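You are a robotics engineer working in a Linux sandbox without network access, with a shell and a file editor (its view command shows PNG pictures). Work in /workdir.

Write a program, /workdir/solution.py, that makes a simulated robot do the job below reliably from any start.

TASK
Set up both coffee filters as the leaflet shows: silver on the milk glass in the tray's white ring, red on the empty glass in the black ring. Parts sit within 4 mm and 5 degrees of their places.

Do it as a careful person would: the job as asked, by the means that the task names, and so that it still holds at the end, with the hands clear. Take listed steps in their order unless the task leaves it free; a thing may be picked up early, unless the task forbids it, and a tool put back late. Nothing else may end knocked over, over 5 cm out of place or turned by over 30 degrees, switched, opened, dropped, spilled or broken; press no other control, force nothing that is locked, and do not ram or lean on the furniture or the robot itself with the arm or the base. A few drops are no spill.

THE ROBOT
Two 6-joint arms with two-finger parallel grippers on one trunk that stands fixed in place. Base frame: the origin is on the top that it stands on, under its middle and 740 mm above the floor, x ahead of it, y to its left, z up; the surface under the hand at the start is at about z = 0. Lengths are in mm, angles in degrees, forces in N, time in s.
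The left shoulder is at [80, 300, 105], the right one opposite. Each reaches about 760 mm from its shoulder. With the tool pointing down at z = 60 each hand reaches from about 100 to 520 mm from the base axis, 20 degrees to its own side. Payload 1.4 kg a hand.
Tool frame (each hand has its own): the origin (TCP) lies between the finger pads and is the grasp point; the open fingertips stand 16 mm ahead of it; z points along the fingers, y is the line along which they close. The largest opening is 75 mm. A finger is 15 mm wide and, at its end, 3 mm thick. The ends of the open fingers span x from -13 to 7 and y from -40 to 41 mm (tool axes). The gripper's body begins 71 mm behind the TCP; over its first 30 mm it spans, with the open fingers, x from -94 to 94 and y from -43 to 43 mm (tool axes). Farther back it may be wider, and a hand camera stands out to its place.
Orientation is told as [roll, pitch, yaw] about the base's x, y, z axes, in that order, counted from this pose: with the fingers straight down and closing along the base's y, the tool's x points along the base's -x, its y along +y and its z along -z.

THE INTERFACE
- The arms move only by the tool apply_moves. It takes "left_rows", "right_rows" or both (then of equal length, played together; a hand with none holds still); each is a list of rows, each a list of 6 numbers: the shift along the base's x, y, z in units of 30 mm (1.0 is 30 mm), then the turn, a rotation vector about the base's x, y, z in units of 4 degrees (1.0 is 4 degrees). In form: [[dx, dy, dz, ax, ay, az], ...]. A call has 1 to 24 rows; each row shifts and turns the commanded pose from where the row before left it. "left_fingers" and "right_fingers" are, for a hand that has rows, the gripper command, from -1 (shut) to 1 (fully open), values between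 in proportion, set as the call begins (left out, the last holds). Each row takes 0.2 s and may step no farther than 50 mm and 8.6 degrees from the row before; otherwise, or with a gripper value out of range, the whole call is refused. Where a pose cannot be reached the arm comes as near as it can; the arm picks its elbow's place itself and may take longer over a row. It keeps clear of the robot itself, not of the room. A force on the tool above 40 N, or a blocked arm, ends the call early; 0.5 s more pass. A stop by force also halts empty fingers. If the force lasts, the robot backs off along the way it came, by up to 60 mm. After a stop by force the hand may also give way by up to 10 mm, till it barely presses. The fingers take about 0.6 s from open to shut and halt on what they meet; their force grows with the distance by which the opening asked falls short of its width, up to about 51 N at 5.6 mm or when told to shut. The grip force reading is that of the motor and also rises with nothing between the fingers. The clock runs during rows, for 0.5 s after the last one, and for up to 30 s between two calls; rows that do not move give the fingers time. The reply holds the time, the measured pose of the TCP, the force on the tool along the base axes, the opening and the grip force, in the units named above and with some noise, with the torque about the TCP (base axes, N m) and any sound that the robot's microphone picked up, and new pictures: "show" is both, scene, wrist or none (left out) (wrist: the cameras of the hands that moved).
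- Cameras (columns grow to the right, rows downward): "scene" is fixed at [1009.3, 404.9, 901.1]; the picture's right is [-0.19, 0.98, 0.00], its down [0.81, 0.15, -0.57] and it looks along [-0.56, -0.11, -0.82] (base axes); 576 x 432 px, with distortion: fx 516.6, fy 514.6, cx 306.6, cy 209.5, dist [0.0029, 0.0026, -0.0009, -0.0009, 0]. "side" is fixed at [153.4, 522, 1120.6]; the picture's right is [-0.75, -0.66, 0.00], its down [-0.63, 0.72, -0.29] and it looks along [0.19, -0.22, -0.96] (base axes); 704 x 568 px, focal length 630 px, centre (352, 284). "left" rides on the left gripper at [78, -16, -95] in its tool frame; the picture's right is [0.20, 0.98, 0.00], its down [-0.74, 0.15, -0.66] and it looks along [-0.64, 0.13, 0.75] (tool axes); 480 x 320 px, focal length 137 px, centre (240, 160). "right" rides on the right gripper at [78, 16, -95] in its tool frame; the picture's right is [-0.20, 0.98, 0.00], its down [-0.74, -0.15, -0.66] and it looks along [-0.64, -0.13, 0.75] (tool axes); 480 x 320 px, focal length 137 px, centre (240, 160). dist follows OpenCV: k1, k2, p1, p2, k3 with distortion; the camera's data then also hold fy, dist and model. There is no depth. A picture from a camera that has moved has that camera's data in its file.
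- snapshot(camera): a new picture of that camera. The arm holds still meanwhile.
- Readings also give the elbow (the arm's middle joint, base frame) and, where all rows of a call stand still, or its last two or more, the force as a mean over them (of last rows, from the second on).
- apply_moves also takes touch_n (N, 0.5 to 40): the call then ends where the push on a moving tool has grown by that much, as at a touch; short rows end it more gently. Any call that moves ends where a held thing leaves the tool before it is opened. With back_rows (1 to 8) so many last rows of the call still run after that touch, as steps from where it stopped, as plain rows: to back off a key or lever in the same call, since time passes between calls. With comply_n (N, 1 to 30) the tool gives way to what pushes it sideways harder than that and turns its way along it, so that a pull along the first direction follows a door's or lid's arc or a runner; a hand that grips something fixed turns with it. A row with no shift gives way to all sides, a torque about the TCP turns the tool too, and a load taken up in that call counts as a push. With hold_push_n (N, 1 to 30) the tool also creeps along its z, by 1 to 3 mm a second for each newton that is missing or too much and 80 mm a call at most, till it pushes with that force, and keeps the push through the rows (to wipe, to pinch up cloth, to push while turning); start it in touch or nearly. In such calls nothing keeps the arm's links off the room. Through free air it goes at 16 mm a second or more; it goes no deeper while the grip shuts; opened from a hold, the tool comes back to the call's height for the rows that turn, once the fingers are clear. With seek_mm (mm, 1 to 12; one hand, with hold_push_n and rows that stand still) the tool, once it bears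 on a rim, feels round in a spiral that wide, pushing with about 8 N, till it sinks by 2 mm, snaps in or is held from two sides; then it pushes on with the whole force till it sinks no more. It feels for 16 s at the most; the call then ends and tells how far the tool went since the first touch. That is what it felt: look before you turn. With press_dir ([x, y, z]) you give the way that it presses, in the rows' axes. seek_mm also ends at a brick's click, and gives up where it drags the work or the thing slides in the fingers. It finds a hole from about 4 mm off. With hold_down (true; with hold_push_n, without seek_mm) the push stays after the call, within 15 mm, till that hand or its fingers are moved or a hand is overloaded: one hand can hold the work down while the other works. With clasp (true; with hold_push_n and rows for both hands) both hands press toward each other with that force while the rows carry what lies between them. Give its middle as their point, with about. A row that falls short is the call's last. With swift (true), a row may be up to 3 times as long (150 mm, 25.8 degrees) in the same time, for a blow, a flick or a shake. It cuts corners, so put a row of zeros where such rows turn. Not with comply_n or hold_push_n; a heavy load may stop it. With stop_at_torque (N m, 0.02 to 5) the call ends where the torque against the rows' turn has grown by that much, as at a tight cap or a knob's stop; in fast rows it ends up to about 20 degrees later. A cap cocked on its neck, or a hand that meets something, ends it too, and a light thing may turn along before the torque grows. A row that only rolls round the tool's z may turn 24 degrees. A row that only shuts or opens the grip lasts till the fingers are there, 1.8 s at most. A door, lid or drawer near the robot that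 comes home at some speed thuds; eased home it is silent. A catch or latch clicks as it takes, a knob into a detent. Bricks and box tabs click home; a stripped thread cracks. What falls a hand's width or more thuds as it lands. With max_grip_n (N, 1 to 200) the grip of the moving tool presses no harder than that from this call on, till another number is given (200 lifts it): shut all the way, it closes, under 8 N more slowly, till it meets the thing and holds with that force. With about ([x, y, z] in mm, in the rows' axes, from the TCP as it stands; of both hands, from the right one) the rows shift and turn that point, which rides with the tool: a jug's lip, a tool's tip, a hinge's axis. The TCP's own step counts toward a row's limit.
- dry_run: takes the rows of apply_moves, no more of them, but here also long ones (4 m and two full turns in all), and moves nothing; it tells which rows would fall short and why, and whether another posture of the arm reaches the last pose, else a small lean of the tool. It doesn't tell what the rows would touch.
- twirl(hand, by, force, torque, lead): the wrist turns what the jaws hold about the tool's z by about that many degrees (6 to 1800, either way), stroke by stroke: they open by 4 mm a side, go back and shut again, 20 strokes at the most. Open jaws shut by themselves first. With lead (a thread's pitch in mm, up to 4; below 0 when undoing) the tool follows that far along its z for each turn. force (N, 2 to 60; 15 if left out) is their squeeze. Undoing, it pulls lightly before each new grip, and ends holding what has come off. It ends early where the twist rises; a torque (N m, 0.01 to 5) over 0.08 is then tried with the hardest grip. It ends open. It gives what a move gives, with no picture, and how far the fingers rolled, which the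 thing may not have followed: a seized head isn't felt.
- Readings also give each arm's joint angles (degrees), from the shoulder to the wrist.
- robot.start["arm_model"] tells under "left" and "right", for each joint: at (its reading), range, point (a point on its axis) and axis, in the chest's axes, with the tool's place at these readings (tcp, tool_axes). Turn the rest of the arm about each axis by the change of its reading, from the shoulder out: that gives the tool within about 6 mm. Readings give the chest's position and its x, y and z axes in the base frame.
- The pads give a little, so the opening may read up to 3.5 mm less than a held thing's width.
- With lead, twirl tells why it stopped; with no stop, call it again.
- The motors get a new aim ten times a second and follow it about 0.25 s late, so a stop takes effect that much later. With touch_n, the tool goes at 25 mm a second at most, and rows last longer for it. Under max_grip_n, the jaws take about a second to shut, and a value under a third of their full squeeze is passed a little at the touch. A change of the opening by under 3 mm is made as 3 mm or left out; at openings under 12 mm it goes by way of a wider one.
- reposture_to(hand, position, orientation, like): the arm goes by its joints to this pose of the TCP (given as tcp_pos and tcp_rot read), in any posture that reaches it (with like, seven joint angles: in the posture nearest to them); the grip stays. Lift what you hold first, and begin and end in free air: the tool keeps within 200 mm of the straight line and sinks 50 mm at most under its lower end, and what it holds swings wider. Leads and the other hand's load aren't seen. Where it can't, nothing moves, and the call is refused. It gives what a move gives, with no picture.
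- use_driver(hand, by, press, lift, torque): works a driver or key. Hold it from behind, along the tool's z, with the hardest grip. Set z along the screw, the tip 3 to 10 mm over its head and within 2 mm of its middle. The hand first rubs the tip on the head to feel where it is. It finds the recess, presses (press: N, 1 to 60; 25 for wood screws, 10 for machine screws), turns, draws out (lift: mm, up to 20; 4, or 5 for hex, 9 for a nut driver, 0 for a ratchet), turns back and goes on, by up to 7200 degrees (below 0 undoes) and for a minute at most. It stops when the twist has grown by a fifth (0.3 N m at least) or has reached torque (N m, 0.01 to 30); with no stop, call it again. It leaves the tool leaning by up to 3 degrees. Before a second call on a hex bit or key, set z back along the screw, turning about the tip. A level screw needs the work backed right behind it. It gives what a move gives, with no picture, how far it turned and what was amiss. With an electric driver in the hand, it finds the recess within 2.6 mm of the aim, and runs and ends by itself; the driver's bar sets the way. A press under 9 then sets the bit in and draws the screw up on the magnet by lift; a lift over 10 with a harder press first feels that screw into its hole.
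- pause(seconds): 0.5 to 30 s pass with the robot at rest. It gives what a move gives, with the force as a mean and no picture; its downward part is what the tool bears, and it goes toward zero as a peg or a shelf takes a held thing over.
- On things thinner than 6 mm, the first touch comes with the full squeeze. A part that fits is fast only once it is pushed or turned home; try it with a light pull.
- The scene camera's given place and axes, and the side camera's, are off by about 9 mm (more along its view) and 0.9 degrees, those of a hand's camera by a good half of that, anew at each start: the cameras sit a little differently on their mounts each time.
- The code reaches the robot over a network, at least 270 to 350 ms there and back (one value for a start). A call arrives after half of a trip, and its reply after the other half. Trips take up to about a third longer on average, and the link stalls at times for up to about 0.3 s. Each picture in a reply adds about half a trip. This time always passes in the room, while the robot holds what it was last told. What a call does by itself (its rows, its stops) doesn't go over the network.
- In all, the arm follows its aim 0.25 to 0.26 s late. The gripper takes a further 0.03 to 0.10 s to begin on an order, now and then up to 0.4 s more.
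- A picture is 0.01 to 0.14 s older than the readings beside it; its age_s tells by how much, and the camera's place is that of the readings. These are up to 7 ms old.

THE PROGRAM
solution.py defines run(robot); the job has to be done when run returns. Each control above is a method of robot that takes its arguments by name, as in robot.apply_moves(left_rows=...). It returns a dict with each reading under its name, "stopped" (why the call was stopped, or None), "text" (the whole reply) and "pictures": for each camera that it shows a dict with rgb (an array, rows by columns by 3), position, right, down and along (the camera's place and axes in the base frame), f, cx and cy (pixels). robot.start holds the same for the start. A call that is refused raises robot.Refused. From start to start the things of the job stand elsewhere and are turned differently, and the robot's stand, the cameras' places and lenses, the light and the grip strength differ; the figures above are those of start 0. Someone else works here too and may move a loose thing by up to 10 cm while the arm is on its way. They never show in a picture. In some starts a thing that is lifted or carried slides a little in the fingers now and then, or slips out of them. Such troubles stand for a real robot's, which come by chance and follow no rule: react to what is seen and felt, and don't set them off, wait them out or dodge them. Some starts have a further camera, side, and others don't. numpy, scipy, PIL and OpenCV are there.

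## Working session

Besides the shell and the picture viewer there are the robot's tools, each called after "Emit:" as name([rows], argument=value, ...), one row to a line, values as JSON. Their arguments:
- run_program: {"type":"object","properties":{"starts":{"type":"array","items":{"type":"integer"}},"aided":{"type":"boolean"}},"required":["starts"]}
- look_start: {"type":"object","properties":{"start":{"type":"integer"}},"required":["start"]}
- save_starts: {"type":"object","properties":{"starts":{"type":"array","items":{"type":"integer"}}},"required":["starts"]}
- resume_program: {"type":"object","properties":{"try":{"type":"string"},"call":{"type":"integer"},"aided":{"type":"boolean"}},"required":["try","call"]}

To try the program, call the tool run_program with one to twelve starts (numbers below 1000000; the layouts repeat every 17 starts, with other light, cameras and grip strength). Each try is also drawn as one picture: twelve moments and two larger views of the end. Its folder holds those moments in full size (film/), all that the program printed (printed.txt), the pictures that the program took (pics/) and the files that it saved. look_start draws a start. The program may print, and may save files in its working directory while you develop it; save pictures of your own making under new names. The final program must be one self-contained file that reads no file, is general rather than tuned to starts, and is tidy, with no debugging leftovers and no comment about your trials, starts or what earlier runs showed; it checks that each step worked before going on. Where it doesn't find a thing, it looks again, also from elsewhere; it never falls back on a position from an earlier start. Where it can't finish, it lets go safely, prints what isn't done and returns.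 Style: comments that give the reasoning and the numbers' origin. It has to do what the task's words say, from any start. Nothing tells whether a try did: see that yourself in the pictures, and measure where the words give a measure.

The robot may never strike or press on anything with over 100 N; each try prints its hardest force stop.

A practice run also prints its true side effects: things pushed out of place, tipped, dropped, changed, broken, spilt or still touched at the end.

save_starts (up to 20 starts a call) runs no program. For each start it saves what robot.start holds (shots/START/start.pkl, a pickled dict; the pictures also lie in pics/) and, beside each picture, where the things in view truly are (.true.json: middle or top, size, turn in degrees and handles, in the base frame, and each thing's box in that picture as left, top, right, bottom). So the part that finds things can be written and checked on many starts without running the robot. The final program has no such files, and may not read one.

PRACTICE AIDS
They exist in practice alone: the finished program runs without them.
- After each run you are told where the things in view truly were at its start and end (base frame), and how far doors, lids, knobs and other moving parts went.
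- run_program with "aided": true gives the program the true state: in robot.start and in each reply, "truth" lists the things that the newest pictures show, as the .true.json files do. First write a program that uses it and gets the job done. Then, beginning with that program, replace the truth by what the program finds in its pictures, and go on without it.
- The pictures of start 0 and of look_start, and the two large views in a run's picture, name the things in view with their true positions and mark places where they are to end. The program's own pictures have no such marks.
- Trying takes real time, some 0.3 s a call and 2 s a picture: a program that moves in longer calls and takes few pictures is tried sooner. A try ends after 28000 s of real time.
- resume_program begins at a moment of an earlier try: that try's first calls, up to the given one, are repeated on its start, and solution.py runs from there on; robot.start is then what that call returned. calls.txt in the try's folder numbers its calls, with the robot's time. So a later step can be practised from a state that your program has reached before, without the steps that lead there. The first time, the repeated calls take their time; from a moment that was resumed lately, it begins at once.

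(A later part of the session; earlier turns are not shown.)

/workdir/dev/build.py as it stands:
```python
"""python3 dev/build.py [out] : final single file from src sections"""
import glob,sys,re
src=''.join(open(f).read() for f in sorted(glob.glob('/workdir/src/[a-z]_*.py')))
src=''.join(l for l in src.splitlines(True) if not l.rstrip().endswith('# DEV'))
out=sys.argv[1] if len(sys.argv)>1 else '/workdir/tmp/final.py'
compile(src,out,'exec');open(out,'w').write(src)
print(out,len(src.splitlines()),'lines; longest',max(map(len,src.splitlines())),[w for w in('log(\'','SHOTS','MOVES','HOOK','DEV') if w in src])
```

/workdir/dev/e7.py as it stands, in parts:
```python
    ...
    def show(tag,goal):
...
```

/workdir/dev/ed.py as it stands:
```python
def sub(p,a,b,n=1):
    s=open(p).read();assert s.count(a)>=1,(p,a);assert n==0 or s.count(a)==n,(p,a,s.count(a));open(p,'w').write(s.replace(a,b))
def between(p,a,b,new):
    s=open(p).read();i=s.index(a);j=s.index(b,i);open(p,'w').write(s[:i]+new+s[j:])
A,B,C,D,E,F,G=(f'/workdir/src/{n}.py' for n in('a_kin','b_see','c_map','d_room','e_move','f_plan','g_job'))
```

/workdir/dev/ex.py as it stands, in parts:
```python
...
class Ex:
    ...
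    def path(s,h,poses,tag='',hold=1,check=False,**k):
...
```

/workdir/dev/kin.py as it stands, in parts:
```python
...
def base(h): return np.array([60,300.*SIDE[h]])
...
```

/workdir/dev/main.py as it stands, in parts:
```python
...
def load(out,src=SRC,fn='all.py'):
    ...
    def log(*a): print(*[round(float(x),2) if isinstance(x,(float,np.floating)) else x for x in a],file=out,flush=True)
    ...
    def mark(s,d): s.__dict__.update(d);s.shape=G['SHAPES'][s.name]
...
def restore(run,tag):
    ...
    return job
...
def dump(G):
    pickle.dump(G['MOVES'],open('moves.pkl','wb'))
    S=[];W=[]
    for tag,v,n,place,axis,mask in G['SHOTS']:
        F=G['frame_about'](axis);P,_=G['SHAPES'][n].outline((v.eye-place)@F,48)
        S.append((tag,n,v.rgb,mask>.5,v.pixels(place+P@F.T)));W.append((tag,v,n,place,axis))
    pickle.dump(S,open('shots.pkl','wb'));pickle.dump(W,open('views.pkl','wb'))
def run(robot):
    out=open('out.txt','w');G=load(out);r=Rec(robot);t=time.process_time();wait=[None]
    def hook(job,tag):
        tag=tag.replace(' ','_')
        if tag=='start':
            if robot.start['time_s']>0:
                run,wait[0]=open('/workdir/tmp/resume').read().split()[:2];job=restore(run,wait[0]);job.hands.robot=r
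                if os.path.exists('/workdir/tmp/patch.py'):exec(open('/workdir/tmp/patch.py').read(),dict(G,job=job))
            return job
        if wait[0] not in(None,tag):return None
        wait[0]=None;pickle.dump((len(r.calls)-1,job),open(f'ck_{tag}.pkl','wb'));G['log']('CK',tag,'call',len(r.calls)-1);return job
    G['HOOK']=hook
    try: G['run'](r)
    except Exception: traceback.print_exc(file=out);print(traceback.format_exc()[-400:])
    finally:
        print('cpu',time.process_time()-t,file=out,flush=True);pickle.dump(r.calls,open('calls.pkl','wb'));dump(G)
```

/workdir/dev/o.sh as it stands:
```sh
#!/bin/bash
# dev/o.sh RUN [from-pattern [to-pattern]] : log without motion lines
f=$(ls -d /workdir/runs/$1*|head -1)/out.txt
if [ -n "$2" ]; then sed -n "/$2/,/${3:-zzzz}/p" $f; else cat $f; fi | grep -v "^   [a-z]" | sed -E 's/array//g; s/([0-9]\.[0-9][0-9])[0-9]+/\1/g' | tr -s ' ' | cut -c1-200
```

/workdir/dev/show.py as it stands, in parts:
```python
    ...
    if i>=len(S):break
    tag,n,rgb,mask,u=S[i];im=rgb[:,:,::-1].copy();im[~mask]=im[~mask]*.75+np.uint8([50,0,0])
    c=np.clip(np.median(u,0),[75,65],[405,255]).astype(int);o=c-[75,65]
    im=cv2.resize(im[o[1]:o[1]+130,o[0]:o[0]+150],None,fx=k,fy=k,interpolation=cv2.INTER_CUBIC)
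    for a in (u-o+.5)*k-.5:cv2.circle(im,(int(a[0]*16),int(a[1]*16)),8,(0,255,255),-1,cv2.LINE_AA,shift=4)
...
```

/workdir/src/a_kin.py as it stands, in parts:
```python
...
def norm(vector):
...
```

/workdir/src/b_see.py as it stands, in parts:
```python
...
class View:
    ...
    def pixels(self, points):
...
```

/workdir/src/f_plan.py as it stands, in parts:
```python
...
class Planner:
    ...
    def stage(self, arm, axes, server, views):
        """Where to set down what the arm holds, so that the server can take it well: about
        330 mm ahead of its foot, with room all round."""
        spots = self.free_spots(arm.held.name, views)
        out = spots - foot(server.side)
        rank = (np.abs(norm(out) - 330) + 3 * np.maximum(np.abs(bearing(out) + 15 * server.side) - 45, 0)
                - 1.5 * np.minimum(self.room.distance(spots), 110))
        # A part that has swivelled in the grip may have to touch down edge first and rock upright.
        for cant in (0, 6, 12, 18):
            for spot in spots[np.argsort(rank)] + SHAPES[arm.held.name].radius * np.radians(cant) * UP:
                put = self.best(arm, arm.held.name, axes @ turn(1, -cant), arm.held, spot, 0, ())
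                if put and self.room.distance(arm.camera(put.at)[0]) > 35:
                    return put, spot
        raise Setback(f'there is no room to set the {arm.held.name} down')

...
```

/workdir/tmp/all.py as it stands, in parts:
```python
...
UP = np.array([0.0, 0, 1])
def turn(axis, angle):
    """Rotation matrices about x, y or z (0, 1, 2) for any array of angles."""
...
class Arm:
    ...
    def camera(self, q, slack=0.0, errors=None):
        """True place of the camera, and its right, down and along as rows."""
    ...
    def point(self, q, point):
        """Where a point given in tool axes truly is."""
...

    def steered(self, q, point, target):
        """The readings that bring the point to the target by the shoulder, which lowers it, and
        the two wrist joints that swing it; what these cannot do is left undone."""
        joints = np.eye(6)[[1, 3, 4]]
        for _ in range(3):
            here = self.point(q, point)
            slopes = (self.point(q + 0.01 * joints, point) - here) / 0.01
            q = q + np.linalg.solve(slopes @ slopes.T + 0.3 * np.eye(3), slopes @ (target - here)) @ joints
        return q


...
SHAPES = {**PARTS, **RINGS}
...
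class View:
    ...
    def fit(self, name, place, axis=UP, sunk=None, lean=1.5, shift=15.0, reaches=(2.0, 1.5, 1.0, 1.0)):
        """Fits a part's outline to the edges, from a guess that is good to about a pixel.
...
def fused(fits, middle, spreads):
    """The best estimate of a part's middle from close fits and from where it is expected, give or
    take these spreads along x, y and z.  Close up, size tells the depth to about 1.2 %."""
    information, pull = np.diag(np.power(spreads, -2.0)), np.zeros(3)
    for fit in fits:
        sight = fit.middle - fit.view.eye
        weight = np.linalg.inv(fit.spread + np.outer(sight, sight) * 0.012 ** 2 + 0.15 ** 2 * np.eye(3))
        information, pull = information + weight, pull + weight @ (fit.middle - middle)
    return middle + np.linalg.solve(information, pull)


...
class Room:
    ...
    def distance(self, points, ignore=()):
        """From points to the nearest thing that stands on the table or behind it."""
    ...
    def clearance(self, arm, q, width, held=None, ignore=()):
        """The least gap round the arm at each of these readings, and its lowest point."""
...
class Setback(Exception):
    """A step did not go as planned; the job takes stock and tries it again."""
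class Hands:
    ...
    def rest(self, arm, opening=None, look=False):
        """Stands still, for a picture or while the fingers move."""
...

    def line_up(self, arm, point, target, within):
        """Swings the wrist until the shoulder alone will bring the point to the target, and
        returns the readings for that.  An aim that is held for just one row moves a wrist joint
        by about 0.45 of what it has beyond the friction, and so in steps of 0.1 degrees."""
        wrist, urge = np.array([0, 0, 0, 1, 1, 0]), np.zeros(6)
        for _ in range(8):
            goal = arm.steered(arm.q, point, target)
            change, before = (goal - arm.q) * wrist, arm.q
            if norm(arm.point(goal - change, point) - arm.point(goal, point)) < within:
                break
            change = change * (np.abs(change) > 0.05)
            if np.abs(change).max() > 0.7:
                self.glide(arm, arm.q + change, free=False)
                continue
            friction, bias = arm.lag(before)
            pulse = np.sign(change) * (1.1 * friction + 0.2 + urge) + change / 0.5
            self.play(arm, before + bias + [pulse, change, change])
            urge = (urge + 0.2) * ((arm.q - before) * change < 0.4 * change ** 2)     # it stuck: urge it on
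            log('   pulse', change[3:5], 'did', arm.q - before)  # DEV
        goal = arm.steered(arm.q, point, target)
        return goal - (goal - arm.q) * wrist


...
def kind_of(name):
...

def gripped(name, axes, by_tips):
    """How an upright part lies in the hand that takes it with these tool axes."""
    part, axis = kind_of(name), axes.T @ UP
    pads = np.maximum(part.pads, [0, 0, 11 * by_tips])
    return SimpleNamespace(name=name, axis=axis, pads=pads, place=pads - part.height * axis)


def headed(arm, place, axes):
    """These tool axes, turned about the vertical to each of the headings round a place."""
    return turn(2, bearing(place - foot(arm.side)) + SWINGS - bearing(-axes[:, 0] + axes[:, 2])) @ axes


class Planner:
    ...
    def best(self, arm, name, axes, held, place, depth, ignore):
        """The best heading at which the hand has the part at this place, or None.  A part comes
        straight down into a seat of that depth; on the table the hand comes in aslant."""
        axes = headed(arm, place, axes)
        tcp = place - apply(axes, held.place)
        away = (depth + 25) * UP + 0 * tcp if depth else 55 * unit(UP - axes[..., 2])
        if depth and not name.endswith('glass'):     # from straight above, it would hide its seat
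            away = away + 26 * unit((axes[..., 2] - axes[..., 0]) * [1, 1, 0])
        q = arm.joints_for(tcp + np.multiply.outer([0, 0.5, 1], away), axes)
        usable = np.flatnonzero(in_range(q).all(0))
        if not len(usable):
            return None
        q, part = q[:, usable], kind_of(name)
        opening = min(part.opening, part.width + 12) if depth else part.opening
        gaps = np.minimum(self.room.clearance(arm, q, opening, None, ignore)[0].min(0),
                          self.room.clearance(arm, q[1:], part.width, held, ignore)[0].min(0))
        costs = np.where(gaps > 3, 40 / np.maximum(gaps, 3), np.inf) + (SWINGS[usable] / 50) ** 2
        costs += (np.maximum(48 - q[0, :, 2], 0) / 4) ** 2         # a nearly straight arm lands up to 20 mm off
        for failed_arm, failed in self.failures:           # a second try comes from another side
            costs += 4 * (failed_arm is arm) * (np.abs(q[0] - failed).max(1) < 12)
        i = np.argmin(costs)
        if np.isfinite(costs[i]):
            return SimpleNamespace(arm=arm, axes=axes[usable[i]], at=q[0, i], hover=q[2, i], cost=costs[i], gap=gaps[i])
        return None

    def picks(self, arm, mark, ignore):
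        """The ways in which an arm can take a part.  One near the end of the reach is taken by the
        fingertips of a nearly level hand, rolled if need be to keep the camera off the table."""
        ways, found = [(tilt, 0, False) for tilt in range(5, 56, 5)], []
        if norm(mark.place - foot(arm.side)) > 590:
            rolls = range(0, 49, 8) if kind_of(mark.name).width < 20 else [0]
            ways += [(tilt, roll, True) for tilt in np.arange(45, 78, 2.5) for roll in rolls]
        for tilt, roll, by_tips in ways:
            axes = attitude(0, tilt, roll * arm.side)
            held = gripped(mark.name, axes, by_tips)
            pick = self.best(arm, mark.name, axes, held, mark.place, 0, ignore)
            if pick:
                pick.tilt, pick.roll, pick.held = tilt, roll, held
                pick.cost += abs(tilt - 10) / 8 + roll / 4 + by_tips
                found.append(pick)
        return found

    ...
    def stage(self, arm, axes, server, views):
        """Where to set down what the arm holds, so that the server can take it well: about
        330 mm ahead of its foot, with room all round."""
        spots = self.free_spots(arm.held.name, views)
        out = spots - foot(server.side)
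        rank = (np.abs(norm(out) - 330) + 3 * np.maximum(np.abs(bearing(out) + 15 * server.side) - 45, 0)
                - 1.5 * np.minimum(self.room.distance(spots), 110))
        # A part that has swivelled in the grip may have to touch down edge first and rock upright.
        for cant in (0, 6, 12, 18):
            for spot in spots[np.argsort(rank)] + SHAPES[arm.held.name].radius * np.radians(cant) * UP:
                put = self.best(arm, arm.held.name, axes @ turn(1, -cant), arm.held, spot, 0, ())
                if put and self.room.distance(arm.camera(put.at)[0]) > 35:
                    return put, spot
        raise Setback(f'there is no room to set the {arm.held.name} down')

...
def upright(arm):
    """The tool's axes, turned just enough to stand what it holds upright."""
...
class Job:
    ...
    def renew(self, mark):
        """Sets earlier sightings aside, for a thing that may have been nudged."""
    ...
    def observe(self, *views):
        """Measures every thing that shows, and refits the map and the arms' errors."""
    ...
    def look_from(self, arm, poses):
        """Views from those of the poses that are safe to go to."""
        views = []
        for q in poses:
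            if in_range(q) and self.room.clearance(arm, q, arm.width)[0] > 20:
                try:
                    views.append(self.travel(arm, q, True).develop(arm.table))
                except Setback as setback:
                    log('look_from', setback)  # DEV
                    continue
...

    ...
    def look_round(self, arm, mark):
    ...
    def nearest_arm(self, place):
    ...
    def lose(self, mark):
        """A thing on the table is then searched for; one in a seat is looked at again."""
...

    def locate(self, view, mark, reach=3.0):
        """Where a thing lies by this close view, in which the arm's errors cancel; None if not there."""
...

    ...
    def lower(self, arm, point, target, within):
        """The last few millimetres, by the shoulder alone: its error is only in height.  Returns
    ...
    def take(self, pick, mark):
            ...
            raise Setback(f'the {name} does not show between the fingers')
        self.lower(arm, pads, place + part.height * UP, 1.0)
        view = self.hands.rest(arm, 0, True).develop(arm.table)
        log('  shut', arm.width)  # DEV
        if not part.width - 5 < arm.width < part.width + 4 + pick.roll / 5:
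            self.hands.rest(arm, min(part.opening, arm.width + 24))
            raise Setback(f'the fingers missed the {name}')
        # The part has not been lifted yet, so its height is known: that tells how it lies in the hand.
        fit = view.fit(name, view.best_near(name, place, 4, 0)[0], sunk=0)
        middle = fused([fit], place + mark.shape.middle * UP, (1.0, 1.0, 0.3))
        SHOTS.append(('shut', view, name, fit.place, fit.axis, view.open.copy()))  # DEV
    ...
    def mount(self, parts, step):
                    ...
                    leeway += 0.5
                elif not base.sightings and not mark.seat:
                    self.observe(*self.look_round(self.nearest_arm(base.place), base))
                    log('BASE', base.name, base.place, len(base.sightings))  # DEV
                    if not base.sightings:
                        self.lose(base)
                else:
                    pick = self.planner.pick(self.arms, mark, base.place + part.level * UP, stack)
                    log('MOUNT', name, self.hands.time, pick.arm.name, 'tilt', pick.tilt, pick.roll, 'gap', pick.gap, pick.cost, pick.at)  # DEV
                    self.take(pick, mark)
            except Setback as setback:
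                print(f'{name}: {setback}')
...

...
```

Emit:
run_program(starts=[1,2,4], aided=true)

```text
start 1: the program ran to its end; ended at 1257 s after 433 calls; force stops 0; side effects: none; picture: runs/015_start1/film.png
truly, at the start (base frame, mm): coffee tray middle [371.0, 283.0, 10.0], turned -142.0 degrees; milk glass middle [366.0, 76.0, 41.0], turned 72.0 degrees; silver filter saucer middle [480.0, 549.0, 9.0], turned -109.0 degrees; silver filter chamber middle [557.0, 413.0, 26.0], turned -88.0 degrees; silver filter tamper middle [140.0, 98.0, 19.0], turned -35.0 degrees; silver filter lid middle [655.0, 495.0, 16.0], turned 26.0 degrees; empty glass middle [623.0, 265.0, 41.0], turned 42.0 degrees; red filter saucer middle [496.0, 139.0, 9.0], turned -136.0 degrees; red filter chamber middle [292.0, -83.0, 26.0], turned 42.0 degrees; red filter tamper middle [806.0, 336.0, 19.0], turned -79.0 degrees; red filter lid middle [131.0, -47.0, 16.0], turned -16.0 degrees; leaflet middle [552.0, -86.0, 133.0], turned -127.0 degrees
truly, at the end (base frame, mm): coffee tray middle [371.0, 283.0, 10.0], turned -142.0 degrees; milk glass middle [420.0, 321.0, 50.0], turned 112.0 degrees; silver filter saucer middle [420.0, 321.0, 93.0], turned -137.0 degrees; silver filter chamber middle [420.0, 322.0, 119.0], turned -67.0 degrees; silver filter tamper middle [420.0, 322.0, 128.0], turned 9.0 degrees; silver filter lid middle [420.0, 322.0, 154.0], turned 33.0 degrees; empty glass middle [322.0, 245.0, 50.0], turned 34.0 degrees; red filter saucer middle [322.0, 246.0, 93.0], turned -127.0 degrees; red filter chamber middle [322.0, 245.0, 119.0], turned 81.0 degrees; red filter tamper middle [321.0, 246.0, 128.0], turned -77.0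 degrees; red filter lid middle [321.0, 246.0, 154.0], turned 42.0 degrees; leaflet middle [552.0, -86.0, 133.0], turned -127.0 degrees
Both filters are set up.

start 2: the program ran to its end; ended at 425 s after 110 calls; force stops 0; side effects: coffee silver press is still touched; picture: runs/015_start2/film.png
truly, at the start (base frame, mm): coffee tray middle [357.0, -155.0, 10.0], turned -34.0 degrees; milk glass middle [555.0, -287.0, 41.0], turned -87.0 degrees; silver filter saucer middle [334.0, 124.0, 9.0], turned -110.0 degrees; silver filter chamber middle [418.0, 39.0, 26.0], turned 21.0 degrees; silver filter tamper middle [805.0, -272.0, 19.0], turned 167.0 degrees; silver filter lid middle [135.0, -152.0, 16.0], turned 78.0 degrees; empty glass middle [65.0, 78.0, 41.0], turned -46.0 degrees; red filter saucer middle [403.0, -420.0, 9.0], turned -171.0 degrees; red filter chamber middle [641.0, -420.0, 26.0], turned 131.0 degrees; red filter tamper middle [220.0, 50.0, 19.0], turned 77.0 degrees; red filter lid middle [503.0, -517.0, 16.0], turned -40.0 degrees; leaflet middle [682.0, 18.0, 133.0], turned -47.0 degrees
truly, at the end (base frame, mm): coffee tray middle [357.0, -155.0, 10.0], turned -34.0 degrees; milk glass middle [555.0, -287.0, 41.0], turned -87.0 degrees; silver filter saucer middle [334.0, 124.0, 9.0], turned -110.0 degrees; silver filter chamber middle [418.0, 39.0, 26.0], turned 21.0 degrees; silver filter tamper middle [187.0, -510.0, 266.0], turned 39.0 degrees; silver filter lid middle [135.0, -152.0, 16.0], turned 78.0 degrees; empty glass middle [65.0, 78.0, 41.0], turned -46.0 degrees; red filter saucer middle [403.0, -420.0, 9.0], turned -171.0 degrees; red filter chamber middle [641.0, -420.0, 26.0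], turned 131.0 degrees; red filter tamper middle [220.0, 50.0, 19.0], turned 77.0 degrees; red filter lid middle [503.0, -517.0, 16.0], turned -40.0 degrees
milk glass: the fingers missed the silver tamper
milk glass: the fingers missed the silver tamper
milk glass: the fingers missed the silver tamper
milk glass: there is no room to set the silver tamper down
milk glass: there is no room to set the silver tamper down
milk glass: there is no room to set the silver tamper down
milk glass: there is no room to set the silver tamper down
milk glass: there is no room to set the silver tamper down
milk glass: there is no room to set the silver tamper down
milk glass: there is no room to set the silver tamper down
milk glass: there is no room to set the silver tamper down
milk glass: there is no room to set the silver tamper down
milk glass: there is no room to set the silver tamper down
milk glass: there is no room to set the silver tamper down
milk glass: there is no room to set the silver tamper down
milk glass: there is no room to set the silver tamper down
milk glass: there is no room to set the silver tamper down
milk glass: there is no room to set the silver tamper down
milk glass: there is no room to set the silver tamper down
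milk glass: there is no room to set the silver tamper down
milk glass: there is no room to set the silver tamper down
milk glass: there is no room to set the silver tamper down
milk glass: there is no room to set the silver tamper down
milk glass: there is no room to set the silver tamper down
milk glass: there is no room to set the silver tamper down
milk glass: there is no room to set the silver tamper down
right arm: there is no room to set the silver tamper down
right arm: there is no room to set the silver tamper down
right arm: there is no room to set the silver tamper down
right arm: there is no room to set the silver tamper down
right arm: there is no room to set the silver tamper down
Not in place: milk glass, empty glass, silver saucer, red saucer, silver chamber, red chamber, silver tamper, red tamper, silver lid, red lid

start 4: the program ran to its end; ended at 1354 s after 469 calls; force stops 0; side effects: none; picture: runs/015_start4/film.png
truly, at the start (base frame, mm): coffee tray middle [318.0, -281.0, 10.0], turned -160.0 degrees; milk glass middle [730.0, -606.0, 41.0], turned 129.0 degrees; silver filter saucer middle [174.0, 131.0, 9.0], turned 156.0 degrees; silver filter chamber middle [370.0, -54.0, 26.0], turned 135.0 degrees; silver filter tamper middle [443.0, -431.0, 19.0], turned 131.0 degrees; silver filter lid middle [46.0, -114.0, 16.0], turned 98.0 degrees; empty glass middle [233.0, -110.0, 41.0], turned -60.0 degrees; red filter saucer middle [478.0, -576.0, 9.0], turned -37.0 degrees; red filter chamber middle [586.0, -452.0, 26.0], turned 10.0 degrees; red filter tamper middle [302.0, 59.0, 19.0], turned 100.0 degrees; red filter lid middle [773.0, -368.0, 16.0], turned 16.0 degrees; leaflet middle [564.0, 37.0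, 133.0], turned -51.0 degrees
truly, at the end (base frame, mm): coffee tray middle [318.0, -281.0, 10.0], turned -160.0 degrees; milk glass middle [377.0, -259.0, 50.0], turned 122.0 degrees; silver filter saucer middle [376.0, -258.0, 93.0], turned 88.0 degrees; silver filter chamber middle [375.0, -258.0, 119.0], turned 104.0 degrees; silver filter tamper middle [375.0, -259.0, 128.0], turned 134.0 degrees; silver filter lid middle [374.0, -258.0, 154.0], turned 69.0 degrees; empty glass middle [259.0, -302.0, 50.0], turned -108.0 degrees; red filter saucer middle [259.0, -302.0, 93.0], turned -15.0 degrees; red filter chamber middle [259.0, -301.0, 119.0], turned 16.0 degrees; red filter tamper middle [258.0, -300.0, 128.0], turned 41.0 degrees; red filter lid middle [260.0, -301.0, 154.0], turned 51.0 degrees; leaflet middle [564.0, 37.0, 133.0], turned -51.0 degrees
Both filters are set up.
```

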